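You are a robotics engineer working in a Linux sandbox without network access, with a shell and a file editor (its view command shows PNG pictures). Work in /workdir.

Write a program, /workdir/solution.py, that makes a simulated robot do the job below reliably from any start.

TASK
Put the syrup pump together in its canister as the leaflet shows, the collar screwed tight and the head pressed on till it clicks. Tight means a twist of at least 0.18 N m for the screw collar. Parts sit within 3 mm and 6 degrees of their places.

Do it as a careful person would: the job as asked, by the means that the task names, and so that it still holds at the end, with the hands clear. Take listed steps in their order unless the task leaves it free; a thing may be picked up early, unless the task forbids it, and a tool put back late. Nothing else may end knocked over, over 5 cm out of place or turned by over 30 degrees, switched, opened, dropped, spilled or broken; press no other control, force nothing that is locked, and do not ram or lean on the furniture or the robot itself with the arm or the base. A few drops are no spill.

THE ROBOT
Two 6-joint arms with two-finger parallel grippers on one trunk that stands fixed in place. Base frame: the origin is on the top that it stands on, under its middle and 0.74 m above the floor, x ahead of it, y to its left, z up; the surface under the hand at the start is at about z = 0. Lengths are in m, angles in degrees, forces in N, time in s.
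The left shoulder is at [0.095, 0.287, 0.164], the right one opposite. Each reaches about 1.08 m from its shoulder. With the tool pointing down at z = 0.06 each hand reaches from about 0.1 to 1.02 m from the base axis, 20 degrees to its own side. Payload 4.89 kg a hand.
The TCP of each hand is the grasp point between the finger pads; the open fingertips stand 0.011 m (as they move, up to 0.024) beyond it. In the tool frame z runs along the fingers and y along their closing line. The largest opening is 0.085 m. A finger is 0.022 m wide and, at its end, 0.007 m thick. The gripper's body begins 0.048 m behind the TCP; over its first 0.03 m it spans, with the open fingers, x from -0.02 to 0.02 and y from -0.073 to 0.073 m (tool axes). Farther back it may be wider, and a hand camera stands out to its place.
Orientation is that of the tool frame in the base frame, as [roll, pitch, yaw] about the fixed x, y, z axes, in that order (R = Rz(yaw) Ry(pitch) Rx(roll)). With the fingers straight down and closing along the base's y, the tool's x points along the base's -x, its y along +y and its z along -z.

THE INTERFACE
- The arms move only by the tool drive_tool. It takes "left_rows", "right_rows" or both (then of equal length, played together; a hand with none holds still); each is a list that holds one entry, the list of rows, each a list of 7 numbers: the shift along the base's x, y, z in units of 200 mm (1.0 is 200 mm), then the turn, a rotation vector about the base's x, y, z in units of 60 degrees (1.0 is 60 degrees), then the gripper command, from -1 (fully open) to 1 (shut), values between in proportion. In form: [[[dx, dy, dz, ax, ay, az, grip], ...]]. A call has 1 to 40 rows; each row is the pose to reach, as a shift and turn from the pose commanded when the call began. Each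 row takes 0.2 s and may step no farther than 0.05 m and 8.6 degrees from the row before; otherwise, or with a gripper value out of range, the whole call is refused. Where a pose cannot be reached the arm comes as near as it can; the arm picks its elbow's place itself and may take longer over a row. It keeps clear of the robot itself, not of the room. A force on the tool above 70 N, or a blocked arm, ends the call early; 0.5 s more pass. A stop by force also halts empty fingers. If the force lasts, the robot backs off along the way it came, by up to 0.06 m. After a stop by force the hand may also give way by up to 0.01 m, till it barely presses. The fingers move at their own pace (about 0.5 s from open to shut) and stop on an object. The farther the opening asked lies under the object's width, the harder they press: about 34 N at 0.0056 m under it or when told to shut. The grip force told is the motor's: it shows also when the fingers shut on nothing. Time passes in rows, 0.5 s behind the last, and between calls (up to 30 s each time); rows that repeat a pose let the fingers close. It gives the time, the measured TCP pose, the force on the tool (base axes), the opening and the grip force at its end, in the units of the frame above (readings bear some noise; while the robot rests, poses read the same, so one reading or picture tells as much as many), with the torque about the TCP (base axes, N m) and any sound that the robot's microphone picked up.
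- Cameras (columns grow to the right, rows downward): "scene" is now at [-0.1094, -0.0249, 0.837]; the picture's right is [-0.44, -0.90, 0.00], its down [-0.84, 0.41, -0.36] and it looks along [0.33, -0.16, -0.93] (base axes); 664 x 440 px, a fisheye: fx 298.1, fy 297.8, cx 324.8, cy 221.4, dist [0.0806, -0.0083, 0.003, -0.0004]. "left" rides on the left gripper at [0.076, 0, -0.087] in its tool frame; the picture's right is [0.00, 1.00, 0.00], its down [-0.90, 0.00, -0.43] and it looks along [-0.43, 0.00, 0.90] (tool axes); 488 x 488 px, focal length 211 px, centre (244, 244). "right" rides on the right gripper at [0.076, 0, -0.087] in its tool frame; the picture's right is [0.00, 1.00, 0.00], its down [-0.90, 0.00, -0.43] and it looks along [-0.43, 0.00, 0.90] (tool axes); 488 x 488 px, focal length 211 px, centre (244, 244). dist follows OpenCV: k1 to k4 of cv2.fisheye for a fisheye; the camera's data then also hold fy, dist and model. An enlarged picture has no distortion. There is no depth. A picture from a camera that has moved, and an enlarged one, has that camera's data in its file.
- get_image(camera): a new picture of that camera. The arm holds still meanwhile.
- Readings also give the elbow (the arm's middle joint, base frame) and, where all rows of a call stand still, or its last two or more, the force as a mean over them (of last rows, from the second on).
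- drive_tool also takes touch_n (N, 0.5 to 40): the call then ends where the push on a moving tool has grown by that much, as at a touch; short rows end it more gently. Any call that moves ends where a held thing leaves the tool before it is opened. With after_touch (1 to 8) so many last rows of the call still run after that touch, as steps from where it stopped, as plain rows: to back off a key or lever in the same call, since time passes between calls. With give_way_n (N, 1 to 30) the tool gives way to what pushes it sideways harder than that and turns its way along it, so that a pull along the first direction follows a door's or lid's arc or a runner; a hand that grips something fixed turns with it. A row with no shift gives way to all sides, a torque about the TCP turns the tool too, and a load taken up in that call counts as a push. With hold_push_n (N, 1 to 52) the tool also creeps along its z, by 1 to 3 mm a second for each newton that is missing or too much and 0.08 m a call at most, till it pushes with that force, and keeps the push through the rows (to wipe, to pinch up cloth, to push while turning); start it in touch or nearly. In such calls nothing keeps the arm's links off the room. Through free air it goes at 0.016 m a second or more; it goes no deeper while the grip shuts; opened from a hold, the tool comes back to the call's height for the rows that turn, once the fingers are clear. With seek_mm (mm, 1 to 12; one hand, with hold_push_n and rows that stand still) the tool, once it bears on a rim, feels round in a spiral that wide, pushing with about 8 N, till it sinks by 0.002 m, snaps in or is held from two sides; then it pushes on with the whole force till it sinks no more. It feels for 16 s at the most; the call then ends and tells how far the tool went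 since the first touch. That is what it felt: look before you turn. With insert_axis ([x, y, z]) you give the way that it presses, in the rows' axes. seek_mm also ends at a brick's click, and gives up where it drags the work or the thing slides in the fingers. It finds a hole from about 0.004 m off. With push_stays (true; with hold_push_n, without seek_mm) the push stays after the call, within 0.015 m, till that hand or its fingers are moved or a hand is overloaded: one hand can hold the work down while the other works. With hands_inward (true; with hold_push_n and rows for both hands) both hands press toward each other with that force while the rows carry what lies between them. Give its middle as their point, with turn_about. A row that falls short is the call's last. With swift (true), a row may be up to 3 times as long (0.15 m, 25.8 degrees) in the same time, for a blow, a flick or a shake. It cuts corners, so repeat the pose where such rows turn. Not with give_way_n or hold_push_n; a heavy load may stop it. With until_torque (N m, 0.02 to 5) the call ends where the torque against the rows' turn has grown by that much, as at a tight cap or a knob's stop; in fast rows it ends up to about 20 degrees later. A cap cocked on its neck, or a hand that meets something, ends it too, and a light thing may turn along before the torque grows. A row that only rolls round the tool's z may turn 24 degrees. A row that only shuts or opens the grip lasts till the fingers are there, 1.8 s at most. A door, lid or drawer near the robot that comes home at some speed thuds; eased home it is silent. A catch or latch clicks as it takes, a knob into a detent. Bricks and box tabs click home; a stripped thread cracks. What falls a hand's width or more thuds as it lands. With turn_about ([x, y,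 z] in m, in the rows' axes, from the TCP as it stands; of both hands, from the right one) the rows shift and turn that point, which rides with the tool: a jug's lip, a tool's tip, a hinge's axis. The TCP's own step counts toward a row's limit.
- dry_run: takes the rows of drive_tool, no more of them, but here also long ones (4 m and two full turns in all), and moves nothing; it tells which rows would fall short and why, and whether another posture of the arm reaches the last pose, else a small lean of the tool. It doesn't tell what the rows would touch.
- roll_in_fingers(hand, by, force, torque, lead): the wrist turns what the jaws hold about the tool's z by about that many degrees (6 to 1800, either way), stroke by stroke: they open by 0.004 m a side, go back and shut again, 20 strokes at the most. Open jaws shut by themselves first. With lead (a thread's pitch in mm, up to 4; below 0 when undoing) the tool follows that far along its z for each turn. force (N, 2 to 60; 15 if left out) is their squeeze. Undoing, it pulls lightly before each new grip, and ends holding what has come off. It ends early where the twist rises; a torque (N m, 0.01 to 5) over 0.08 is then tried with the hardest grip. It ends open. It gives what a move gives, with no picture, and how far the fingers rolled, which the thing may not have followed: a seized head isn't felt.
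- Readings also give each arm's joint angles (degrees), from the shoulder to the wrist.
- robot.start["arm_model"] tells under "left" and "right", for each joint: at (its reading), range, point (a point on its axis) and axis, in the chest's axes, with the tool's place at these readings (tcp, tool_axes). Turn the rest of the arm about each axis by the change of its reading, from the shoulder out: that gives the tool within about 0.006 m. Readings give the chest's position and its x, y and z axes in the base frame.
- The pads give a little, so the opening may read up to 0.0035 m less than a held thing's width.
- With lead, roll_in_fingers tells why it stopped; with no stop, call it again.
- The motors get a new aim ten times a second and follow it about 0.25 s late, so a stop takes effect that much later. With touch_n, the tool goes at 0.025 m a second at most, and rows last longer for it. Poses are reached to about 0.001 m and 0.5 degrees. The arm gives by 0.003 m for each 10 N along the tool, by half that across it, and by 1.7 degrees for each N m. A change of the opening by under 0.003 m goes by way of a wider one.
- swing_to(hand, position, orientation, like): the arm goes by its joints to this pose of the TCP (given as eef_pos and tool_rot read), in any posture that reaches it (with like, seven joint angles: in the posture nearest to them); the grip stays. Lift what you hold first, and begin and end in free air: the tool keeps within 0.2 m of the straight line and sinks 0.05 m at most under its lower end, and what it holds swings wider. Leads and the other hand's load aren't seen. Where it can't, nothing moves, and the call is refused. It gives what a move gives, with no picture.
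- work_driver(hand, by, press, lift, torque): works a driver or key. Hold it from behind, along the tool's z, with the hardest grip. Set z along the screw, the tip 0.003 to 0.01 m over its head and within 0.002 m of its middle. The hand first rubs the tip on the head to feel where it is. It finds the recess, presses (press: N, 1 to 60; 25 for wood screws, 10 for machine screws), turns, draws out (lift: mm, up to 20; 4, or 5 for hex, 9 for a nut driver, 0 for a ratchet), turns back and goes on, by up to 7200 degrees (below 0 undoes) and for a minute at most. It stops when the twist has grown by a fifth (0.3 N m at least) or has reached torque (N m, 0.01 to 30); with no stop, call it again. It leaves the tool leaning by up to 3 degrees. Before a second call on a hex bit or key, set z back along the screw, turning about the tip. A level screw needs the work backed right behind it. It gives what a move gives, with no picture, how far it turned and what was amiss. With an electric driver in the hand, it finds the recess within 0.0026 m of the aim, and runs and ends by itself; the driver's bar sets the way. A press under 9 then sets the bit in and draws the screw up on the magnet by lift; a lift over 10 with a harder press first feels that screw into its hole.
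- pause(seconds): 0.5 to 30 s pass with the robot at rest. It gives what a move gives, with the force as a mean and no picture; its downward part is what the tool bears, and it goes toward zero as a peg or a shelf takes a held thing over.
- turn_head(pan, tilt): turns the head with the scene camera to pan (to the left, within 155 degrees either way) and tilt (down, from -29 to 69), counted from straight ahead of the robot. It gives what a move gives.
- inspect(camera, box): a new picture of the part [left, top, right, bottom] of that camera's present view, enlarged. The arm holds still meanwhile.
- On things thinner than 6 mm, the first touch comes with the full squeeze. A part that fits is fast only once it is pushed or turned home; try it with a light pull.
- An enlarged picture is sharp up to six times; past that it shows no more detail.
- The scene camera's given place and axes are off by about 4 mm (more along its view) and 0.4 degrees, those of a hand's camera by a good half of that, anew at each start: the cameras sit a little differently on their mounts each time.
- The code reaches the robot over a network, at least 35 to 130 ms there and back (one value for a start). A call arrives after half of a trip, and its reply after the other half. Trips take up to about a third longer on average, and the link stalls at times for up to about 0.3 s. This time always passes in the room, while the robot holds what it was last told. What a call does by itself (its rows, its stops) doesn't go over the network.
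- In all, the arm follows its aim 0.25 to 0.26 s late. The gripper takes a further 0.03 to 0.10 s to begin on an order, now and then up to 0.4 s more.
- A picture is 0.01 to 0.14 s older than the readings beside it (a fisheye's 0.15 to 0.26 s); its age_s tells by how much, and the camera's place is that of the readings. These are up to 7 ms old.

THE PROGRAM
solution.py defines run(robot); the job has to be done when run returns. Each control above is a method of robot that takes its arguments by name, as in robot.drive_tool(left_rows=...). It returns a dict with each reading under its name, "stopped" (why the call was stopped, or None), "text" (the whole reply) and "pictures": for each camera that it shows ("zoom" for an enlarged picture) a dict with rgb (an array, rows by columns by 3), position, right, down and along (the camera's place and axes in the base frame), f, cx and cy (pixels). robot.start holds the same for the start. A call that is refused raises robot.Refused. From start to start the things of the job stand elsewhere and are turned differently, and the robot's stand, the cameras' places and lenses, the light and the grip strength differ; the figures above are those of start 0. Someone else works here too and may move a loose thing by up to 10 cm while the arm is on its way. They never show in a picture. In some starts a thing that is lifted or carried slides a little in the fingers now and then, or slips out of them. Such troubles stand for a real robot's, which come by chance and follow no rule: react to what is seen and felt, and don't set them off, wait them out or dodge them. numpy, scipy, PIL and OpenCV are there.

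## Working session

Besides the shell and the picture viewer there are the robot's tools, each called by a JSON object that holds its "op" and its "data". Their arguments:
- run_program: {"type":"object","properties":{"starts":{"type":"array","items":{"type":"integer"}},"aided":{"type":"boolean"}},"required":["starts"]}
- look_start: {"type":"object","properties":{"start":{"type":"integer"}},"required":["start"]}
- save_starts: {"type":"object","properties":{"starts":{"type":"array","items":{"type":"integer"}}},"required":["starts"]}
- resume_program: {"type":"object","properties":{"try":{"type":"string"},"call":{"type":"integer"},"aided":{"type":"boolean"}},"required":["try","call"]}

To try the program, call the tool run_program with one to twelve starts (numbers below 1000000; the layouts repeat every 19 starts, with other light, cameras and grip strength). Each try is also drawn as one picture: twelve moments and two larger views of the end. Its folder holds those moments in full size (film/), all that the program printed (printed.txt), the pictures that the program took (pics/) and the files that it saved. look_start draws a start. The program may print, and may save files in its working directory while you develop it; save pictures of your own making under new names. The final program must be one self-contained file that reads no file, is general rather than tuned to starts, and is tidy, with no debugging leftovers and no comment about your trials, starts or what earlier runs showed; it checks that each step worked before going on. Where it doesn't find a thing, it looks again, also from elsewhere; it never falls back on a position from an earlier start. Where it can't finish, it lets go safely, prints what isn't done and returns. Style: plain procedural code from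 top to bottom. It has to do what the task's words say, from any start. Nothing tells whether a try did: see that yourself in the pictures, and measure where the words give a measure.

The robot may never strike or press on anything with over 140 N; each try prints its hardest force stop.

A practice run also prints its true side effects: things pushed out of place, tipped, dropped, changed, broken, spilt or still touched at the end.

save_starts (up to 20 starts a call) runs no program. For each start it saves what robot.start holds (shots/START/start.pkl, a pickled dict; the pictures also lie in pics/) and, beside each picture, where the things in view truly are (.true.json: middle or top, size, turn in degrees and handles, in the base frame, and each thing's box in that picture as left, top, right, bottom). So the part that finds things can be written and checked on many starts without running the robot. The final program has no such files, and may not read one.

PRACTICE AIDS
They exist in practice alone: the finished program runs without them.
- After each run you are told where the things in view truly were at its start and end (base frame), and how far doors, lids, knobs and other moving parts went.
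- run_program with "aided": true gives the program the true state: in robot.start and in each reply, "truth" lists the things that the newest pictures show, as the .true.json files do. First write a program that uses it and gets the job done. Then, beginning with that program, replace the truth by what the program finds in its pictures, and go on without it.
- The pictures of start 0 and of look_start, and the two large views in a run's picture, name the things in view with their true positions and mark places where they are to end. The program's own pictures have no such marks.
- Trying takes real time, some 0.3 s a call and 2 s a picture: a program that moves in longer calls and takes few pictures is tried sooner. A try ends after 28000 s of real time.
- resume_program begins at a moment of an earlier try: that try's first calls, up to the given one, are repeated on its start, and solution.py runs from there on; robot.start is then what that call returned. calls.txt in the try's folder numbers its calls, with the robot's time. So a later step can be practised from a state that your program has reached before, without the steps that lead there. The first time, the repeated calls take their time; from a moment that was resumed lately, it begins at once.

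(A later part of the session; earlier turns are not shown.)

```bash
cd /workdir && cp /tmp/v7.py solution.py && cp solution.py old/solution_v7.py && sed -n 1,700p solution.py
```

```text
"""Puts the syrup pump together in its canister: barrel, ball, spring, plunger, collar, ring, head."""

from functools import lru_cache
from itertools import product
from types import SimpleNamespace

import cv2
import numpy as np
from scipy.sparse.csgraph import dijkstra
from scipy.spatial.distance import cdist
from scipy.spatial.transform import Rotation

UP = np.array([0.0, 0.0, 1.0])
SIDE = {"left": 1.0, "right": -1.0}
OTHER = {"left": "right", "right": "left"}
POINT_DOWN = np.diag([-1.0, 1.0, -1.0])


# ---------------------------------------------------------------- poses (4 x 4 matrices)

def unit(v):
    v = np.asarray(v, float)
    return v / np.maximum(np.linalg.norm(v, axis=-1, keepdims=True), 1e-12)


def turn(axis, degrees):
    return Rotation.from_rotvec(unit(axis) * np.radians(degrees)[..., None]).as_matrix()


def leaning(lean, bearing, roll):
    """The rotation of a tool that leans from straight down toward a bearing, rolled about its fingers."""
    return turn(UP, bearing) @ turn([0, 1, 0], lean) @ turn(UP, roll) @ POINT_DOWN


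def turn_onto(a, b):
    return Rotation.align_vectors([unit(b)], [unit(a)])[0].as_matrix()


def pose(rotation=np.eye(3), position=(0, 0, 0)):
    out = np.zeros(np.broadcast_shapes(np.shape(rotation)[:-2], np.shape(position)[:-1]) + (4, 4))
    out[..., :3, :3], out[..., :3, 3], out[..., 3, 3] = rotation, position, 1
    return out


def shifted(place, shift):
    return pose(position=shift) @ place


def backed(tool, distance):
    """A tool pose drawn back along its fingers."""
    return tool @ pose(position=-np.multiply.outer(distance, UP))


def apply(place, points):
    shift = place[:3, 3] if place.ndim == 2 else place[:, None, :3, 3]
    return np.asarray(points) @ np.swapaxes(place[..., :3, :3], -1, -2) + shift


def rotation_between(a, b):
    """The rotation vector, in degrees about the base axes, that turns pose a into pose b."""
    return Rotation.from_matrix(b[..., :3, :3] @ np.swapaxes(a[..., :3, :3], -1, -2)).as_rotvec(degrees=True)


def angle_between(a, b):
    return np.degrees(np.arccos(np.clip((unit(a) * unit(b)).sum(-1), -1, 1)))


def across(axis):
    """Two unit vectors square to the axis and to each other."""
    first = unit(np.cross(axis, UP if abs(axis[2]) < 0.9 else [1.0, 0, 0]))
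    return first, np.cross(axis, first)


# ---------------------------------------------------------------- solids
# A rod is a row (end, end, radius, radius, bore); a box is the rows (middle, three axes, half sizes).

def lathe(*rows):
    """Rods along z from rows of (from, to, first radius, last radius, bore radius) in mm."""
    return np.array([[0, 0, a, 0, 0, b, r0, r1, bore] for a, b, r0, r1, bore in rows]) / 1000


def placed_rods(place, rods):
    return np.hstack([apply(place, rods[:, :3]), apply(place, rods[:, 3:6]), rods[:, 6:]])


def box(middle, half, rotation=np.eye(3)):
    return np.vstack([middle, rotation.T, half])[None]


def placed_boxes(place, boxes):
    return np.concatenate([apply(place, boxes[:, :1]), boxes[:, 1:4] @ place[:3, :3].T, boxes[:, 4:]], axis=1)


def rod_distance(points, rods):
    span = rods[:, 3:6] - rods[:, :3]
    length, axis = np.linalg.norm(span, axis=1), unit(span)
    height = points @ axis.T - (rods[:, :3] * axis).sum(1)
    off = np.sqrt(np.maximum(cdist(points, rods[:, :3], "sqeuclidean") - height ** 2, 0))
    widening = rods[:, 7] - rods[:, 6]
    share = np.clip((height * length + (off - rods[:, 6]) * widening) / (length ** 2 + widening ** 2), 0, 1)
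    to_wall = np.hypot(height - share * length, off - rods[:, 6] - share * widening)
    to_end = np.maximum(-height, height - length)
    within = off < rods[:, 6] + np.clip(height / length, 0, 1) * widening
    return np.where(within, np.maximum(to_end, -to_wall), to_wall).min(1, initial=1.0)


def box_distance(points, boxes):
    out = np.ones(len(points))
    for one in boxes:
        over = np.abs((points - one[0]) @ one[1:4].T) - one[4]
        out = np.minimum(out, np.linalg.norm(np.maximum(over, 0), axis=1) + np.minimum(over.max(1), 0))
    return out


def boxes_hide(points, eye, boxes, grow=0.0):
    """Which points have a box between them and the eye."""
    hidden = np.zeros(len(points), bool)
    for one in boxes:
        start, way = (points - one[0]) @ one[1:4].T, (eye - points) @ one[1:4].T + 1e-12
        ends = np.stack([(-one[4] - grow - start) / way, (one[4] + grow - start) / way])
        hidden |= np.maximum(ends.min(0).max(1), 0) < np.minimum(ends.max(0).min(1), 1)
    return hidden


def rods_hide(points, eye, rods, grow=0.0):
    """Which points have a rod between them and the eye."""
    span = rods[:, 3:6] - rods[:, :3]
    length, axis = np.linalg.norm(span, axis=1), unit(span)
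    start, way = points[:, None] - rods[:, :3], (eye - points)[:, None]
    h0, dh = (start * axis).sum(-1), (way * axis).sum(-1) + 1e-12
    ends = np.stack([(-grow - h0) / dh, (length + grow - h0) / dh])
    near, far = np.maximum(ends.min(0), 0), np.minimum(ends.max(0), 1)
    p, dp = start - h0[..., None] * axis, way - dh[..., None] * axis
    slope = (rods[:, 7] - rods[:, 6]) / length
    r, dr = rods[:, 6] + grow + slope * h0, slope * dh
    closest = -((p * dp).sum(-1) - r * dr) / ((dp * dp).sum(-1) - dr * dr + 1e-15)
    s = np.stack([near, far, np.clip(closest, near, far)])
    off = np.linalg.norm(p + s[..., None] * dp, axis=-1)
    return ((near < far) & (off < r + s * dr).any(0) & (off > rods[:, 8] - grow).any(0)).any(1)


def rod_outline(rods, eye, spacing):
    """Points and tangents of the rims and side lines of rods that show from the eye."""
    points, tangents = [], []
    for rod in rods:
        a, b, (r0, r1, bore) = rod[:3], rod[3:6], rod[6:]
        length, axis = np.linalg.norm(b - a), unit(b - a)
        u, v = across(axis)
        for centre, radius in ((a, r0), (b, r1), (a, bore), (b, bore)):
            angles = np.linspace(0, 2 * np.pi, int(2 * np.pi * radius / spacing), endpoint=False)[:, None]
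            points.append(centre + radius * (np.cos(angles) * u + np.sin(angles) * v))
            tangents.append(np.cos(angles) * v - np.sin(angles) * u)
        height = (eye - a) @ axis
        aside = eye - a - height * axis
        cosine = (r0 + (r1 - r0) * height / length) / (np.linalg.norm(aside) + 1e-9)
        for sign in (-1, 1) if abs(cosine) < 1 else ():
            out = cosine * unit(aside) + sign * np.sqrt(1 - cosine ** 2) * np.cross(axis, unit(aside))
            line = b + r1 * out - a - r0 * out
            count = int(np.linalg.norm(np.cross(line, unit(eye - a))) / spacing + 0.5)
            points.append(a + r0 * out + (np.arange(count)[:, None] + 0.5) / max(count, 1) * line)
            tangents.append(np.tile(unit(line), (count, 1)))
    points, tangents = np.vstack(points), np.vstack(tangents)
    _, first = np.unique(np.round(points, 6), axis=0, return_index=True)
    shown = first[~rods_hide(points[first], eye, rods, -5e-5)]
    return points[shown], tangents[shown]


# ---------------------------------------------------------------- the things of the job
# Each stands on its own origin with z up. The canister's label and the head's spout face along x.

NO_RODS, NO_BOXES = np.zeros((0, 9)), np.zeros((0, 5, 3))
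TABLE, BALL_RADIUS, BOARD_TOP = -0.001, 0.007, 0.008
TEE = np.array([-0.04, -0.06, 0.02])


def post(x, y, top, radius, bore=0):
    return np.array([[x, y, 1000 * BOARD_TOP, x, y, top, radius, radius, bore]]) / 1000


def pipe(radius, *points):
    return np.array([[*a, *b, radius, radius, 0] for a, b in zip(points, points[1:])]) / 1000


RODS = {
    "canister": lathe((0, 12, 69.5, 69.5, 0), (12, 112, 55, 55, 0), (112, 126.6, 55, 21.3, 0), (126.6, 143, 21.3, 21.3, 16.65)),
    "barrel": lathe((0, 2, 3.3, 5, 0), (2, 38, 5, 5, 0), (38, 50, 5, 14.5, 0), (50, 115, 14.5, 14.5, 0),
                    (115, 118, 20.5, 20.5, 0), (118, 130, 14.5, 14.5, 12.4)),
    "ball": lathe((0, 4, 3, 7, 0), (4, 10, 7, 7, 0), (10, 14, 7, 3, 0)),
    "spring": lathe((0, 42, 10, 10, 8)),
    "plunger": lathe((0, 2, 9.4, 11, 0), (2, 14, 11, 11, 0), (14, 74.7, 6, 6, 0), (74.7, 76, 6, 4.6, 0)),
    "collar": lathe((0, 19, 26.7, 26.7, 23.1), (19, 33, 26.7, 19, 6.7)),
    "ring": lathe((0, 14, 13, 13, 7.5)),
    "head": np.vstack([lathe((0, 12.3, 10.9, 10.9, 7.1), (12.3, 25.3, 16, 17.8, 0), (25.3, 29, 17.8, 14.4, 0)),
                       pipe(4.3, (15, 0, 20.3), (64, 0, 18), (69, 0, 12.2), (71.5, 0, 6))]),
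    "tube board": np.vstack([post(60, -50, 83, 19, 15), post(60, 40, 20, 15, 11.6), post(-40, 30, 22, 5.5),
                             post(-40, -60, 22, 9)]),
    "pin board": np.vstack([post(30, -40, 20, 10), post(30, -40, 34, 5)]),
    "leaflet": NO_RODS,
}
PLATE = box([0, 0, BOARD_TOP / 2], [0.12, 0.11, BOARD_TOP / 2])
BOXES = {
    "tube board": PLATE,
    "pin board": np.vstack([PLATE, box([-0.021, -0.04, 0.019], [0.003, 0.01, 0.011])]),
    "leaflet": np.vstack([box([-0.024, 0, 0.133], [0.153, 0.21, 0.002], turn([0, 1, 0], -60)),
                          box([0.074, 0, 0.133], [0.135, 0.21, 0.002], turn([0, 1, 0], 80)),
                          box([0.02, 0, 0.06], [0.05, 0.21, 0.06])]),
}
# The leaflet's order, with the height of each part's foot in the finished pump.
SEAT = {"canister": 0.0, "barrel": 0.028, "ball": 0.078, "spring": 0.092, "plunger": 0.134, "collar": 0.1295,
        "ring": 0.162, "head": 0.198}
PARTS = list(SEAT)[1:]


def height_of(name):
    return RODS[name][:, [2, 5]].max(initial=0)


def middle_of(name, place):
    return apply(place, [0, 0, height_of(name) / 2])


def pump_top(cell):
    """The part that stands highest in the pump so far, and the middle of its top."""
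    name = max(cell.built, key=lambda part: SEAT[part] + height_of(part))
    return name, apply(cell.places[name], height_of(name) * UP)


def seat_of(cell, name):
    return shifted(cell.places["canister"], SEAT[name] * UP)


def solids(places, but=()):
    """The rods and boxes of the things at these places."""
    names = [name for name in places if name not in but]
    return (np.vstack([MAST] + [placed_rods(places[name], RODS[name]) for name in names]),
            np.vstack([NO_BOXES] + [placed_boxes(places[name], BOXES[name]) for name in names if name in BOXES]))


def load_spheres(name, place):
    spheres = []
    for rod in placed_rods(place, RODS[name]):
        count = int(np.linalg.norm(rod[3:6] - rod[:3]) / 0.012) + 1
        spheres += [[*(rod[:3] + (rod[3:6] - rod[:3]) * (k + 0.5) / count), max(rod[6:8])] for k in range(count)]
    return np.array(spheres)


def load_rims(name):
    """Points round the rims of a thing."""
    angles = np.radians(np.arange(0, 360, 15))[:, None]
    rims = []
    for rod in RODS[name]:
        u, v = across(unit(rod[3:6] - rod[:3]))
        circle = np.cos(angles) * u + np.sin(angles) * v
        rims += [rod[:3] + rod[6] * circle, rod[3:6] + rod[7] * circle]
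    return np.vstack(rims)


# ---------------------------------------------------------------- the robot's body

SHOULDER = np.array([0.06, 0.42, 0.164])
UPPER_ARM, FOREARM, WRIST_ASIDE, WRIST_AHEAD, TOOL_LENGTH = 0.425, 0.392, 0.134, 0.1, 0.2421
JOINT_LOW = np.array([-100, -80, 10, -60, 16, -171])
JOINT_HIGH = np.array([100, 100, 161, 265, 164, 171])
MAST = np.array([[-0.02, 0, 0, -0.14, 0, 0.95, 0.06, 0.09, 0], [0, 0, 0, 0, 0, 0.12, 0.058, 0.058, 0],
                 [0.06, 0.42, 0, 0.06, 0.42, 0.05, 0.078, 0.064, 0], [0.06, -0.42, 0, 0.06, -0.42, 0.05, 0.078, 0.064, 0]])


def mirrored(hand, poses):
    """The right arm is the left one's mirror image."""
    flip = np.diag([1, SIDE[hand], 1, 1])
    return flip @ poses @ flip


def arm_chain(hand, joints):
    """Tool poses, and the links as rows of spheres (x, y, z, radius), for rows of six joint angles."""
    joints = np.atleast_2d(joints)
    swing = turn(UP, -joints[:, 0])
    inward = -swing[:, :, 1]
    shoulder = np.tile(SHOULDER, (len(joints), 1))
    elbow = shoulder + UPPER_ARM * (swing @ turn([0, 1, 0], joints[:, 1]))[:, :, 2]
    wrist = elbow + FOREARM * (swing @ turn([0, 1, 0], joints[:, 1] + joints[:, 2]))[:, :, 2]
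    pitch = swing @ turn([0, 1, 0], joints[:, 1] + joints[:, 2] - joints[:, 3])
    corner = wrist + WRIST_ASIDE * inward
    centre = corner + WRIST_AHEAD * pitch[:, :, 0]
    rotation = pitch @ turn([1, 0, 0], joints[:, 4] - 90) @ turn(UP, joints[:, 5]) @ POINT_DOWN
    links = [(shoulder - 0.11 * UP, shoulder + 0.02 * UP, 0.068, 4),
             (shoulder + 0.05 * inward, shoulder + 0.16 * inward, 0.066, 4),
             (shoulder + 0.138 * inward, elbow + 0.138 * inward, 0.054, 12),
             (elbow + 0.16 * inward, elbow, 0.064, 5),
             (elbow + 0.007 * inward, wrist + 0.007 * inward, 0.042, 12),
             (wrist - 0.015 * inward, corner, 0.044, 5),
             (corner - 0.015 * pitch[:, :, 0], centre + 0.01 * pitch[:, :, 0], 0.044, 5),
             (centre - 0.02 * rotation[:, :, 2], centre + 0.08 * rotation[:, :, 2], 0.044, 4)]
    spheres = [np.insert(np.linspace(a, b, count, axis=1) * [1, SIDE[hand], 1], 3, radius, axis=2)
               for a, b, radius, count in links]
    return mirrored(hand, pose(rotation, centre + TOOL_LENGTH * rotation[:, :, 2])), spheres


def joints_for(hand, poses):
    """Joint angles that reach tool poses with the elbow up; NaN where there are none."""
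    poses = mirrored(hand, np.reshape(poses, (-1, 4, 4)))
    centre = poses[:, :3, 3] - TOOL_LENGTH * poses[:, :3, 2] - SHOULDER
    aside = WRIST_ASIDE / np.hypot(centre[:, 0], centre[:, 1])
    heading = np.degrees(np.arctan2(centre[:, 1], centre[:, 0]) + np.arcsin(np.minimum(aside, 1)))
    back = turn(UP, -heading)
    centre, rotation = (back @ centre[..., None])[..., 0], back @ poses[:, :3, :3] @ POINT_DOWN
    pitch = np.arctan2(rotation[:, 0, 2], rotation[:, 2, 2])
    lean = -np.arcsin(np.clip(rotation[:, 1, 2], -1, 1))
    roll = np.arctan2(rotation[:, 1, 0], rotation[:, 1, 1])
    out, high = centre[:, 0] - WRIST_AHEAD * np.cos(pitch), centre[:, 2] + WRIST_AHEAD * np.sin(pitch)
    bend = np.arccos(np.clip((out ** 2 + high ** 2 - UPPER_ARM ** 2 - FOREARM ** 2) / (2 * UPPER_ARM * FOREARM), -1, 1))
    lift = np.arctan2(out, high) - np.arctan2(FOREARM * np.sin(bend), UPPER_ARM + FOREARM * np.cos(bend))
    joints = np.column_stack([-heading, np.degrees([lift, bend, lift + bend - pitch, lean + np.pi / 2, roll]).T])
    joints[:, 3] = (joints[:, 3] - JOINT_LOW[3]) % 360 + JOINT_LOW[3]
    joints[(aside > 0.93) | (joints < JOINT_LOW).any(1) | (joints > JOINT_HIGH).any(1)] = np.nan
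    return joints


def fingertip(opening):
    """How far the fingertips stand beyond the TCP; they swing forward as they shut."""
    return np.sqrt(0.0575 ** 2 - (opening / 2 - 0.0057) ** 2) - 0.033


def finger_links(opening):
    """Each link of the fingers as (end, end, half width, half thickness) in the tool frame."""
    y, z = opening / 2, fingertip(opening)
    knuckle = (0.056 + 0.08 * opening, -0.063 - 0.28 * opening)
    links = [((y + 0.0037, z - 0.0037), (y + 0.0037, z - 0.036), 0.011, 0.0037),
< truncated lines 329-386 >
....held.pop(hand)[0]} slipped out of the fingers")
    return reply


def tool_pose(cell, hand):
    rotation = Rotation.from_euler("xyz", cell.readings[hand + "_tool_rot"], degrees=True).as_matrix()
    return pose(rotation, cell.readings[hand + "_eef_pos"])


def joints_now(cell, hand):
    return np.delete(cell.readings[hand + "_joint angles"], 2)


def opening_now(cell, hand):
    return round(cell.readings[hand + "_width"], 3)


def hand_and_load(cell, hand):
    spheres = hand_spheres(opening_now(cell, hand))
    return np.vstack([spheres, load_spheres(*cell.held[hand])]) if hand in cell.held else spheres


def body_spheres(hand, joints, at_hand):
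    """An arm as an obstacle to the other one; the robot keeps a wider berth round the upper arm and the elbow."""
    poses, links = arm_chain(hand, joints)
    for link in links[2:4]:
        link[..., 3] += 0.02
    return np.concatenate(links + [carried_spheres(poses, at_hand)], axis=1)[0]


def room_gap(cell, spheres, but=()):
    """The least gap to the table, the things on it and whatever lies behind the leaflet, for each row of spheres.

    Low over the table the room is known to be free as far back as a part has been seen to lie."""
    rods, boxes = solids(cell.places, but)
    points = spheres[..., :3].reshape(-1, 3)
    back = np.where(points[:, 2] < 0.25, max(cell.far, cell.farthest_part), cell.far)
    gaps = np.min([rod_distance(points, rods), box_distance(points, boxes), points[:, 2], back - points[:, 0]], axis=0)
    return (gaps.reshape(spheres.shape[:2]) - spheres[..., 3]).min(1)


def arm_gap(cell, hand, joints, at_hand, other=None):
    """The least gap of the arm's links to the room, and of the arm and its hand to the rest of the robot."""
    if np.isnan(joints).any():
        return -1.0
    poses, links = arm_chain(hand, joints)
    ends = carried_spheres(poses, at_hand)
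    gap = room_gap(cell, np.concatenate(links[2:], axis=1)).min() + SELF_MARGIN
    for k, end in enumerate(ends):
        trunk, forearm = np.vstack([link[k] for link in links[:3]]), links[4][k]
        wrist = np.vstack([link[k] for link in links[5:]])
        gap = min(gap, sphere_gap(np.vstack([wrist, end]), trunk), sphere_gap(end, forearm))
        if other is not None:
            gap = min(gap, sphere_gap(np.vstack([trunk, links[3][k], forearm, wrist, end]), other))
    return gap - SELF_MARGIN


def other_arm(cell, hand):
    return body_spheres(OTHER[hand], joints_now(cell, OTHER[hand]), hand_and_load(cell, OTHER[hand]))


def parked_arm(hand):
    return body_spheres(hand, joints_for(hand, PARKED[hand]), hand_spheres(FULL_OPENING))


def near_pump(cell, spheres):
    """Whether a sphere is where the pump might stand if someone has moved it."""
    if "canister" not in cell.places:
        return False
    away, radii = spheres[..., :3] - pump_top(cell)[1], spheres[..., 3]
    return ((np.linalg.norm(away[..., :2], axis=-1) - radii < 0.16) & (away[..., 2] - radii < 0.01)).any()


def free_gap(cell, hand, joints, at_hand, other):
    """The least gap of the arm and its hand to anything; near the pump it counts as narrow."""
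    gap = arm_gap(cell, hand, joints, at_hand, other)
    if gap < 0:
        return gap
    spheres = carried_spheres(arm_chain(hand, joints)[0], at_hand)
    return min(gap, room_gap(cell, spheres).min(), 0.017 if near_pump(cell, spheres) else 1)


def find_route(cell, hand, goal):
    """Joint waypoints to the goal through free air: the shortest way in a small, lazily checked road map."""
    at_hand, other = hand_and_load(cell, hand), other_arm(cell, hand)
    ends = np.clip([joints_now(cell, hand), goal], JOINT_LOW + 0.01, JOINT_HIGH - 0.01)
    random = np.random.default_rng(int(cell.readings["time"]))
    raised = [joints_for(hand, shifted(arm_chain(hand, ends)[0], lift * UP)) for lift in (0.05, 0.12, 0.22)]
    between = ends[0] + random.uniform(0, 1, (70, 1)) * (ends[1] - ends[0])
    between += random.normal([0, -10, -15, -25, 0, 0], [20, 15, 20, 25, 20, 30], between.shape)
    nodes = np.vstack([ends, *raised, np.clip(between, JOINT_LOW, JOINT_HIGH)])
    gaps = np.array([free_gap(cell, hand, node, at_hand, other) for node in nodes])
    keep = (gaps > 0.02) | (np.arange(len(nodes)) < 2)
    nodes, gaps = nodes[keep], gaps[keep]
    cost, checked = cdist(nodes * JOINT_WEIGHT, nodes * JOINT_WEIGHT) + 15, set()
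    for _ in range(250):
        lengths, before = dijkstra(cost, indices=1, return_predecessors=True)
        if np.isinf(lengths[0]):
            break
        route = [0]
        while route[-1] != 1:
            route.append(before[route[-1]])
        for a, b in sorted(set(zip(route, route[1:])) - checked):
            steps = np.linspace(nodes[a], nodes[b], int(np.linalg.norm((nodes[b] - nodes[a]) * JOINT_WEIGHT) / 3) + 2)
            same_posture = np.abs(joints_for(hand, arm_chain(hand, steps)[0]) - steps)[1:].max() < 1
            if not same_posture or free_gap(cell, hand, steps, at_hand, other) < min(0.022, gaps[a], gaps[b]) - 0.002:
                cost[a, b] = cost[b, a] = np.inf
                break
            checked.add((a, b))
        else:
            return nodes[route]
    raise RuntimeError(f"no free way for the {hand} arm")


def rows_for(cell, hand, poses):
    """The rows that lead through these poses, as an argument of a call; the grip stays as last asked."""
    start, poses = tool_pose(cell, hand), np.reshape(poses, (-1, 4, 4))
    rows = np.column_stack([(poses[:, :3, 3] - start[:3, 3]) / 0.2, rotation_between(start, poses) / 60,
                            np.full(len(poses), 1 - 2 * cell.asked[hand] / FULL_OPENING)])
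    return {hand + "_rows": [rows.tolist()]}


def drive(cell, hand, poses, **options):
    reply = call(cell, "drive_tool", **rows_for(cell, hand, poses), **options)
    if "out of reach" in reply["text"]:
        cell.cornered.add(hand)
        raise RuntimeError(f"the {hand} arm fell short of a pose")
    return reply


def set_opening(cell, hand, opening):
    cell.asked[hand] = float(np.clip(opening, 0, FULL_OPENING))
    drive(cell, hand, tool_pose(cell, hand))
    return cell.readings[hand + "_width"]


def eased(count):
    """Shares of a way in about this many steps, with a gentle start and end."""
    steps = np.concatenate([[0.3, 0.7], np.ones(max(int(np.ceil(count)) - 2, 0)), [0.7, 0.3]])
    return np.cumsum(steps) / steps.sum()


def straight_poses(start, goal, shares):
    turns = Rotation.from_rotvec(np.outer(shares, rotation_between(start, goal)), degrees=True).as_matrix()
    return pose(turns @ start[:3, :3], start[:3, 3] + np.outer(shares, goal[:3, 3] - start[:3, 3]))


def glide(cell, hand, goal, step=0.02, **options):
    start = tool_pose(cell, hand)
    count = max(np.linalg.norm(goal[:3, 3] - start[:3, 3]) / step, np.linalg.norm(rotation_between(start, goal)) / 5)
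    return drive(cell, hand, straight_poses(start, goal, eased(min(count, 38))), **options)


def settle(cell, hand, goal, within=0.0004):
    """Correct the tool's position till it reads as the goal's."""
    for _ in range(6):
        now = tool_pose(cell, hand)
        error = (goal - now)[:3, 3]
        if np.linalg.norm(error * [1, 1, 0.5]) < within:
            break
        drive(cell, hand, shifted(now, 0.8 * error))


def travel(cell, hand, goal):
    """Go to a tool pose by a planned way."""
    joints = joints_for(hand, goal)[0]
    if np.isnan(joints).any():
        raise RuntimeError(f"a pose is out of the {hand} arm's reach")
    route = find_route(cell, hand, joints)
    fine = np.vstack([np.linspace(a, b, 60) for a, b in zip(route, route[1:])])
    poses = arm_chain(hand, fine)[0]
    rows = np.max([np.linalg.norm(np.diff(poses[:, :3, 3], axis=0), axis=1) / 0.035,
                   np.linalg.norm(rotation_between(poses[:-1], poses[1:]), axis=1) / 6,
                   np.abs(np.diff(fine, axis=0)).max(1) / 8], axis=0)
    rows = np.concatenate([[0], np.cumsum(rows)])
    at = eased(rows[-1]) * rows[-1]
    poses = arm_chain(hand, np.column_stack([np.interp(at, rows, column) for column in fine.T]))[0]
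    for part in np.array_split(poses, -(-len(poses) // 24)):
        stopped = drive(cell, hand, part)["stopped"]
        if stopped:
            cell.bumps += 1
            raise RuntimeError(f"the {hand} arm was stopped on its way: {stopped}")


# ---------------------------------------------------------------- pictures

def camera_pose(picture):
    axes = Rotation.from_matrix(np.column_stack([picture["right"], picture["down"], picture["along"]]))
    return pose(axes.as_matrix(), picture["position"])


def robot_solids(cell, hands, camera):
    """The rods and boxes of these arms that may stand before a camera."""
    rods, boxes = [], []
    for hand in hands:
        rods += [[*link[0, 0, :3], *link[0, -1], link[0, 0, 3], 0] for link in arm_chain(hand, joints_now(cell, hand))[1]]
        own = hand_boxes(opening_now(cell, hand))
        boxes.append(placed_boxes(tool_pose(cell, hand), np.delete(own, 2, axis=0) if hand == camera else own))
    rods = np.array(rods)
    caps = unit(rods[:, 3:6] - rods[:, :3]) * rods[:, 6:7] * 0.8
    rods[:, :6] += np.hstack([-caps, caps])
    return rods, np.vstack(boxes)


def all_but(cell, *names):
    """The solids of all other things, the held ones too."""
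    carried = {name: tool_pose(cell, hand) @ in_hand for hand, (name, in_hand) in cell.held.items()}
    return solids({**cell.places, **carried}, names)


def balanced(rgb, gains):
    return np.where(rgb > 252, rgb, np.clip(rgb * gains + 0.5, 0, 255)).astype(np.uint8)


def make_view(cell, camera, picture, depth):
    """A picture with its colours and camera pose corrected, and what of the robot may stand in it."""
    given = camera_pose(picture)
    return {"camera": camera, "given": given, "eye": given @ cell.mount_error[camera], "f": picture["f"],
            "centre": np.array([picture["cx"], picture["cy"]]) - 0.5, "pixels per mm": picture["f"] / depth / 1000,
            "rgb": balanced(picture["rgb"], cell.gains.get(camera, 1)), "robot": robot_solids(cell, SIDE, camera)}


def eye_pose(cell, hand, tool):
    return tool @ cell.mount[hand] @ cell.mount_error[hand]


def look(cell, hand, point, size):
    """An enlarged picture of that hand's camera, about this wide at the point."""
    lens = cell.robot.start["pictures"][hand]
    local = apply(np.linalg.inv(eye_pose(cell, hand, tool_pose(cell, hand))), point)
    depth, full = max(local[2], 0.02), min(lens["rgb"].shape[:2])
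    side = int(np.clip(lens["f"] * size * np.linalg.norm(local) / depth ** 2, full / 6 + 1, full))
    corner = np.clip([lens["cx"], lens["cy"]] + lens["f"] * local[:2] / depth - side / 2, 0, full - side).astype(int)
    reply = call(cell, "inspect", camera=hand, box=[*corner.tolist(), *(corner + side).tolist()])
    return make_view(cell, hand, reply["pictures"]["zoom"], depth)


def joined(tiles, axis):
    """Tiles put side by side, their exposures matched at the seams."""
    gains = [1.0]
    for a, b in zip(tiles, tiles[1:]):
        gains.append(gains[-1] * np.median((a.take(-1, axis) + 1.0) / (b.take(0, axis) + 1.0)))
    return np.concatenate([cv2.convertScaleAbs(tile, alpha=gain / np.mean(gains)) for tile, gain in zip(tiles, gains)], axis)


def look_wide(cell, hand):
    """All that a hand's camera sees past its fingers, joined from six enlarged pictures."""
    side = cell.robot.start["pictures"][hand]["rgb"].shape[1] // 3
    tiles = [[call(cell, "inspect", camera=hand, box=[x, y, x + side, y + side])["pictures"]["zoom"]
              for y in (0, side)] for x in (0, side, 2 * side)]
    rgb = joined([joined([tile["rgb"] for tile in column], 0) for column in tiles], 1)
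    return make_view(cell, hand, {**tiles[0][0], "rgb": rgb}, tiles[0][0]["position"][2])


def project(view, points):
    local = (np.asarray(points) - view["eye"][:3, 3]) @ view["eye"][:3, :3]
    return view["centre"] + view["f"] * local[..., :2] / np.maximum(local[..., 2:], 1e-6)


def sample(image, pixels):
    flat = np.clip(pixels, -9999, 9999).reshape(len(pixels), -1, 2).astype(np.float32)
    out = cv2.remap(image, flat, None, cv2.INTER_LINEAR, borderMode=cv2.BORDER_REPLICATE)
    return out.reshape(pixels.shape[:-1] + image.shape[2:]).astype(np.float32)


def blurred(image, blur):
    return cv2.GaussianBlur(image.astype(np.float32), (0, 0), blur)


def shows(view, points, others, grow=0.001):
    """Which points lie in the picture with neither the robot nor the other solids before them."""
    pixels, eye = project(view, points), view["eye"][:3, 3]
    shown = ((pixels > 3) & (pixels < np.array(view["rgb"].shape[1::-1]) - 4)).all(-1)
    for (rods, boxes), margin in ((view["robot"], grow), (others, -0.001)):
        shown[shown] = ~(rods_hide(points[shown], eye, rods, margin) | boxes_hide(points[shown], eye, boxes, margin))
    return shown


def pixel_size(view, point):
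    return max((point - view["eye"][:3, 3]) @ view["eye"][:3, 2], 0.02) / view["f"]


def vantages(cell, hand, point, distances, leans):
    """Reachable tool poses whose camera looks at the point along the tool's z, nearest first, with their joints."""
    grid = np.meshgrid(distances, leans, np.arange(0, 360, 20), np.arange(0, 360, 30), indexing="ij")
    distance, lean, bearing, roll = [values.ravel() for values in grid]
    rotation = leaning(lean, bearing, roll)
    poses = pose(rotation, point - distance[:, None] * rotation[:, :, 2] - rotation @ cell.mount[hand][:3, 3])
    joints = joints_for(hand, poses)
    cost = np.linalg.norm((joints - joints_now(cell, hand)) * JOINT_WEIGHT, axis=1)
    cost += 1500 * np.abs(distance - distances[0]) + 3 * np.abs(lean - leans[0])
    order = np.argsort(cost)[:np.isfinite(cost).sum()]
    return poses[order], joints[order]


def go_to_see(cell, hand, points, distances, leans, but=(), suits=None, other=None):
    """Bring a hand's camera to where it has a free sight of the points; tells whether there is such a place."""
    points = np.atleast_2d(points)
    rods, boxes = map(np.vstack, zip(solids(cell.places, but), robot_solids(cell, [OTHER[hand]], hand)))
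    at_hand = hand_and_load(cell, hand)
    other = other_arm(cell, hand) if other is None else np.vstack([other, other_arm(cell, hand)])
    choices = [one for one in zip(*vantages(cell, hand, points.mean(0), distances, leans)) if not suits or suits(one[0])]
    for most, least in ((2, 1), (1, 0.7), (0.7, 0.3)):
        for goal, joints in choices:
            eye = eye_pose(cell, hand, goal)[:3, 3]
            seen = 1 - np.mean(rods_hide(points, eye, rods) | boxes_hide(points, eye, boxes))
            if most > seen >= least and free_gap(cell, hand, joints, at_hand, other) > 0.025:
                travel(cell, hand, goal)
                return True
    return False


# ---------------------------------------------------------------- fitting a thing's outline to pictures

def outline(name, place, eye, spacing):
```

{"op": "run_program", "data": {"starts": [169,170,171,172,173,174,175,176,177,178]}}

```text
start 169: the program ran to its end; ended at 884 s after 414 calls; force stops 0; side effects: none; picture: runs/059_start169/film.png
truly, at the start (base frame, m): syrup canister middle [0.333, -0.05, 0.072], turned -90.0 degrees; pump barrel middle [0.348, 0.069, 0.015], turned 138.0 degrees; steel spring middle [0.444, 0.28, 0.029], turned -38.0 degrees; pump plunger middle [0.233, 0.032, 0.038], turned -130.0 degrees; portion ring middle [0.267, -0.198, 0.007], turned -48.0 degrees; screw collar middle [0.459, -0.141, 0.017], turned -169.0 degrees; pump head middle [0.365, -0.494, 0.023], turned -10.0 degrees; leaflet middle [0.614, -0.035, 0.133], turned -92.0 degrees; parts board middle [0.344, 0.233, 0.042], turned -83.0 degrees
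truly, at the end (base frame, m): syrup canister middle [0.333, -0.05, 0.072], turned -90.0 degrees; pump barrel middle [0.333, -0.05, 0.093], turned -81.0 degrees; steel spring middle [0.333, -0.05, 0.113], turned -156.0 degrees; pump plunger middle [0.333, -0.05, 0.172], turned -68.0 degrees; portion ring middle [0.332, -0.05, 0.169], turned -106.0 degrees; screw collar middle [0.333, -0.05, 0.146], turned -57.0 degrees; pump head middle [0.304, -0.05, 0.212], turned -90.0 degrees
The collar is tightened to 0.36 N m.
The pump is put together; its head sits 0.5 mm and 0.9 degrees off.

start 170: the program ran to its end; ended at 922 s after 423 calls; force stops 0; side effects: none; picture: runs/059_start170/film.png
truly, at the start (base frame, m): syrup canister middle [0.246, -0.057, 0.072], turned 129.0 degrees; pump barrel middle [0.548, 0.341, 0.015], turned 33.0 degrees; valve ball middle [0.319, 0.179, 0.027], turned -91.0 degrees; steel spring middle [0.442, 0.027, 0.021], turned -47.0 degrees; pump plunger middle [0.458, 0.183, 0.046], turned -77.0 degrees; portion ring middle [0.207, -0.301, 0.015], turned 89.0 degrees; screw collar middle [0.397, -0.105, 0.017], turned 32.0 degrees; pump head middle [0.34, -0.274, 0.023], turned -164.0 degrees; leaflet middle [0.613, -0.018, 0.133], turned -86.0 degrees; parts board middle [0.36, 0.238, 0.042], turned -91.0 degrees; parts board middle [0.322, -0.297, 0.017], turned -84.0 degrees
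truly, at the end (base frame, m): syrup canister middle [0.246, -0.057, 0.072], turned 129.0 degrees; pump barrel middle [0.247, -0.057, 0.093], turned -158.0 degrees; steel spring middle [0.246, -0.057, 0.113], turned -146.0 degrees; pump plunger middle [0.247, -0.057, 0.172], turned -62.0 degrees; portion ring middle [0.247, -0.057, 0.169], turned -106.0 degrees; screw collar middle [0.246, -0.057, 0.146], turned 50.0 degrees; pump head middle [0.269, -0.039, 0.212], turned 129.0 degrees
The collar is tightened to 0.53 N m.
The pump is put together; its head sits 0.4 mm and 2.0 degrees off.

start 171: the program ran to its end; ended at 1008 s after 513 calls; force stops 0; side effects: none; picture: runs/059_start171/film.png
truly, at the start (base frame, m): syrup canister middle [0.372, 0.05, 0.072], turned -165.0 degrees; pump barrel middle [0.374, 0.18, 0.015], turned 80.0 degrees; valve ball middle [0.318, 0.26, 0.027], turned -90.0 degrees; steel spring middle [0.131, 0.205, 0.021], turned 9.0 degrees; pump plunger middle [0.462, 0.159, 0.009], turned -178.0 degrees; portion ring middle [0.431, -0.07, 0.007], turned 164.0 degrees; screw collar middle [0.247, -0.198, 0.025], turned 158.0 degrees; pump head middle [0.223, -0.104, 0.015], turned -99.0 degrees; leaflet middle [0.592, 0.103, 0.133], turned -91.0 degrees; parts board middle [0.358, 0.32, 0.042], turned -90.0 degrees; parts board middle [0.308, -0.259, 0.017], turned -102.0 degrees
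truly, at the end (base frame, m): syrup canister middle [0.372, 0.05, 0.072], turned -166.0 degrees; pump barrel middle [0.372, 0.05, 0.093], turned -48.0 degrees; valve ball middle [0.372, 0.049, 0.085], turned -22.0 degrees; pump plunger middle [0.373, 0.049, 0.172], turned -114.0 degrees; portion ring middle [0.372, 0.049, 0.169], turned -55.0 degrees; screw collar middle [0.372, 0.05, 0.146], turned 56.0 degrees; pump head middle [0.366, 0.078, 0.212], turned -166.0 degrees
Trouble: the collar slipped out of the fingers.
The collar is tightened to 0.66 N m.
Trouble: the head is not where it was.
The pump is put together; its head sits 0.5 mm and 0.8 degrees off.

start 172: the program ran to its end; ended at 971 s after 467 calls; force stops 0; side effects: none; picture: runs/059_start172/film.png
truly, at the start (base frame, m): syrup canister middle [0.334, -0.099, 0.072], turned 54.0 degrees; pump barrel middle [0.46, 0.181, 0.023], turned 77.0 degrees; valve ball middle [0.315, 0.137, 0.027], turned -91.0 degrees; steel spring middle [0.364, 0.305, 0.029], turned -89.0 degrees; pump plunger middle [0.181, 0.226, 0.009], turned 179.0 degrees; screw collar middle [0.241, -0.343, 0.025], turned 53.0 degrees; pump head middle [0.363, -0.399, 0.023], turned -76.0 degrees; leaflet middle [0.614, -0.107, 0.133], turned -91.0 degrees; parts board middle [0.356, 0.196, 0.042], turned -91.0 degrees; parts board middle [0.32, -0.412, 0.017], turned -113.0 degrees
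truly, at the end (base frame, m): syrup canister middle [0.333, -0.099, 0.072], turned 52.0 degrees; pump barrel middle [0.334, -0.099, 0.093], turned -77.0 degrees; valve ball middle [0.334, -0.099, 0.085], turned 153.0 degrees; steel spring middle [0.333, -0.1, 0.113], turned 120.0 degrees; pump plunger middle [0.334, -0.099, 0.172], turned 152.0 degrees; portion ring middle [0.334, -0.099, 0.169], turned 60.0 degrees; screw collar middle [0.333, -0.099, 0.146], turned -22.0 degrees; pump head middle [0.357, -0.117, 0.212], turned 52.0 degrees; parts board middle [0.32, -0.412, 0.017], turned -113.0 degrees
Trouble: the collar slipped out of the fingers.
The collar is tightened to 0.51 N m.
The pump is put together; its head sits 0.7 mm and 1.3 degrees off.

start 173: the program ran to its end; ended at 1088 s after 526 calls; force stops 0; side effects: none; picture: runs/059_start173/film.png
truly, at the start (base frame, m): syrup canister middle [0.281, -0.087, 0.072], turned -22.0 degrees; pump barrel middle [0.45, 0.341, 0.022], turned -120.0 degrees; steel spring middle [0.268, 0.328, 0.029], turned 83.0 degrees; pump plunger middle [0.214, 0.081, 0.038], turned 150.0 degrees; portion ring middle [0.152, -0.215, 0.007], turned -15.0 degrees; screw collar middle [0.432, -0.217, 0.025], turned -5.0 degrees; pump head middle [0.343, -0.427, 0.023], turned 84.0 degrees; leaflet middle [0.617, -0.061, 0.133], turned -92.0 degrees; parts board middle [0.345, 0.253, 0.042], turned -102.0 degrees; parts board middle [0.358, -0.32, 0.017], turned -90.0 degrees
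truly, at the end (base frame, m): syrup canister middle [0.281, -0.087, 0.072], turned -22.0 degrees; pump barrel middle [0.281, -0.087, 0.093], turned -43.0 degrees; pump plunger middle [0.281, -0.087, 0.172], turned 120.0 degrees; portion ring middle [0.281, -0.087, 0.169], turned -30.0 degrees; screw collar middle [0.281, -0.087, 0.146], turned 107.0 degrees; pump head middle [0.27, -0.113, 0.211], turned -24.0 degrees
Trouble: the spring slipped out of the fingers.
The collar is tightened to 0.45 N m.
Trouble: the head is not where it was.
The pump is put together; its head sits 0.2 mm and 2.1 degrees off.

start 174: the program ran to its end; ended at 925 s after 415 calls; force stops 0; side effects: none; picture: runs/059_start174/film.png
truly, at the start (base frame, m): syrup canister middle [0.4, 0.022, 0.072], turned -3.0 degrees; pump barrel middle [0.419, 0.232, 0.022], turned 86.0 degrees; valve ball middle [0.297, 0.277, 0.027], turned -94.0 degrees; steel spring middle [0.226, 0.091, 0.021], turned 146.0 degrees; pump plunger middle [0.276, 0.072, 0.038], turned -94.0 degrees; portion ring middle [0.246, -0.051, 0.007], turned -113.0 degrees; screw collar middle [0.235, -0.28, 0.025], turned -60.0 degrees; pump head middle [0.461, -0.311, 0.018], turned 60.0 degrees; leaflet middle [0.602, 0.103, 0.133], turned -93.0 degrees; parts board middle [0.34, 0.335, 0.042], turned -94.0 degrees
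truly, at the end (base frame, m): syrup canister middle [0.399, 0.022, 0.072], turned -3.0 degrees; pump barrel middle [0.4, 0.022, 0.093], turned 113.0 degrees; valve ball middle [0.4, 0.023, 0.085], turned -132.0 degrees; pump plunger middle [0.4, 0.022, 0.172], turned -127.0 degrees; portion ring middle [0.4, 0.021, 0.169], turned -69.0 degrees; screw collar middle [0.399, 0.022, 0.146], turned -57.0 degrees; pump head middle [0.398, -0.007, 0.211], turned -3.0 degrees
The collar is tightened to 0.54 N m.
The pump is put together; its head sits 0.3 mm and 1.4 degrees off.

start 175: the program ran to its end; ended at 886 s after 420 calls; force stops 0; side effects: none; picture: runs/059_start175/film.png
truly, at the start (base frame, m): syrup canister middle [0.387, -0.069, 0.072], turned -32.0 degrees; pump barrel middle [0.275, 0.141, 0.017], turned 37.0 degrees; steel spring middle [0.406, 0.313, 0.029], turned 172.0 degrees; pump plunger middle [0.47, 0.076, 0.038], turned -149.0 degrees; portion ring middle [0.387, -0.195, 0.007], turned 125.0 degrees; screw collar middle [0.339, -0.29, 0.025], turned -73.0 degrees; pump head middle [0.411, -0.428, 0.023], turned -20.0 degrees; leaflet middle [0.613, -0.056, 0.133], turned -93.0 degrees; parts board middle [0.339, -0.335, 0.017], turned -92.0 degrees; parts board middle [0.313, 0.265, 0.042], turned -106.0 degrees
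truly, at the end (base frame, m): syrup canister middle [0.387, -0.069, 0.072], turned -34.0 degrees; pump barrel middle [0.388, -0.069, 0.093], turned -29.0 degrees; steel spring middle [0.387, -0.068, 0.113], turned 63.0 degrees; pump plunger middle [0.388, -0.069, 0.172], turned 94.0 degrees; portion ring middle [0.387, -0.07, 0.169], turned 4.0 degrees; screw collar middle [0.387, -0.069, 0.146], turned 135.0 degrees; pump head middle [0.371, -0.093, 0.212], turned -34.0 degrees
The collar is tightened to 0.45 N m.
The pump is put together; its head sits 0.6 mm and 1.1 degrees off.

start 176: the program ran to its end; ended at 887 s after 400 calls; force stops 0; side effects: none; picture: runs/059_start176/film.png
truly, at the start (base frame, m): syrup canister middle [0.394, 0.07, 0.072], turned -7.0 degrees; pump barrel middle [0.192, 0.233, 0.017], turned 136.0 degrees; steel spring middle [0.366, 0.244, 0.029], turned 82.0 degrees; pump plunger middle [0.287, 0.271, 0.046], turned 172.0 degrees; portion ring middle [0.406, -0.127, 0.015], turned 127.0 degrees; screw collar middle [0.444, -0.278, 0.025], turned 87.0 degrees; pump head middle [0.284, -0.201, 0.023], turned 120.0 degrees; leaflet middle [0.601, 0.112, 0.133], turned -94.0 degrees; parts board middle [0.338, -0.193, 0.017], turned -87.0 degrees; parts board middle [0.31, 0.343, 0.042], turned -106.0 degrees
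truly, at the end (base frame, m): syrup canister middle [0.394, 0.07, 0.072], turned -7.0 degrees; pump plunger middle [0.394, 0.07, 0.172], turned -132.0 degrees; portion ring middle [0.394, 0.069, 0.169], turned 172.0 degrees; screw collar middle [0.394, 0.07, 0.146], turned -44.0 degrees; pump head middle [0.39, 0.041, 0.212], turned -7.0 degrees
The collar is tightened to 0.41 N m.
The pump is put together; its head sits 0.2 mm and 2.0 degrees off.

start 177: the program ran to its end; ended at 1037 s after 515 calls; force stops 0; side effects: none; picture: runs/059_start177/film.png
truly, at the start (base frame, m): syrup canister middle [0.316, 0.016, 0.072], turned -126.0 degrees; pump barrel middle [0.264, 0.177, 0.015], turned 172.0 degrees; valve ball middle [0.284, 0.312, 0.027], turned -94.0 degrees; steel spring middle [0.367, 0.362, 0.029], turned 33.0 degrees; pump plunger middle [0.426, 0.416, 0.046], turned -135.0 degrees; portion ring middle [0.449, -0.232, 0.015], turned 136.0 degrees; screw collar middle [0.406, -0.327, 0.025], turned -170.0 degrees; pump head middle [0.217, -0.217, 0.023], turned -98.0 degrees; leaflet middle [0.608, 0.019, 0.133], turned -92.0 degrees; parts board middle [0.328, 0.369, 0.042], turned -94.0 degrees; parts board middle [0.343, -0.235, 0.017], turned -78.0 degrees
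truly, at the end (base frame, m): syrup canister middle [0.316, 0.016, 0.072], turned -126.0 degrees; pump barrel middle [0.316, 0.017, 0.093], turned -111.0 degrees; valve ball middle [0.316, 0.017, 0.085], turned 169.0 degrees; steel spring middle [0.316, 0.016, 0.113], turned -162.0 degrees; pump plunger middle [0.316, 0.016, 0.172], turned -45.0 degrees; portion ring middle [0.316, 0.016, 0.169], turned -166.0 degrees; screw collar middle [0.316, 0.016, 0.146], turned 91.0 degrees; pump head middle [0.293, 0.033, 0.212], turned -126.0 degrees
Trouble: the collar did not come tight.
The collar is tightened to 0.31 N m.
The pump is put together; its head sits 0.4 mm and 1.0 degrees off.

start 178: the program ran to its end; ended at 1177 s after 581 calls; force stops 0; side effects: none; picture: runs/059_start178/film.png
truly, at the start (base frame, m): syrup canister middle [0.19, -0.062, 0.072], turned 171.0 degrees; pump barrel middle [0.207, 0.278, 0.023], turned -72.0 degrees; steel spring middle [0.398, 0.253, 0.029], turned 105.0 degrees; pump plunger middle [0.384, 0.191, 0.046], turned -129.0 degrees; portion ring middle [0.316, 0.018, 0.007], turned 7.0 degrees; screw collar middle [0.379, -0.172, 0.017], turned -119.0 degrees; pump head middle [0.333, -0.442, 0.023], turned 115.0 degrees; leaflet middle [0.568, -0.067, 0.133], turned -90.0 degrees; parts board middle [0.301, 0.186, 0.042], turned -89.0 degrees; parts board middle [0.262, -0.364, 0.017], turned -100.0 degrees
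truly, at the end (base frame, m): syrup canister middle [0.19, -0.062, 0.072], turned 171.0 degrees; steel spring middle [0.19, -0.062, 0.113], turned -165.0 degrees; pump plunger middle [0.19, -0.061, 0.172], turned -6.0 degrees; portion ring middle [0.19, -0.061, 0.169], turned -89.0 degrees; screw collar middle [0.19, -0.062, 0.146], turned -44.0 degrees; pump head middle [0.195, -0.032, 0.212], turned 172.0 degrees
Trouble: the spring slipped out of the fingers.
The collar is tightened to 0.49 N m.
Trouble: the ring slipped out of the fingers.
Trouble: the head is not where it was.
The pump is put together; its head sits 0.5 mm and 0.5 degrees off.
```

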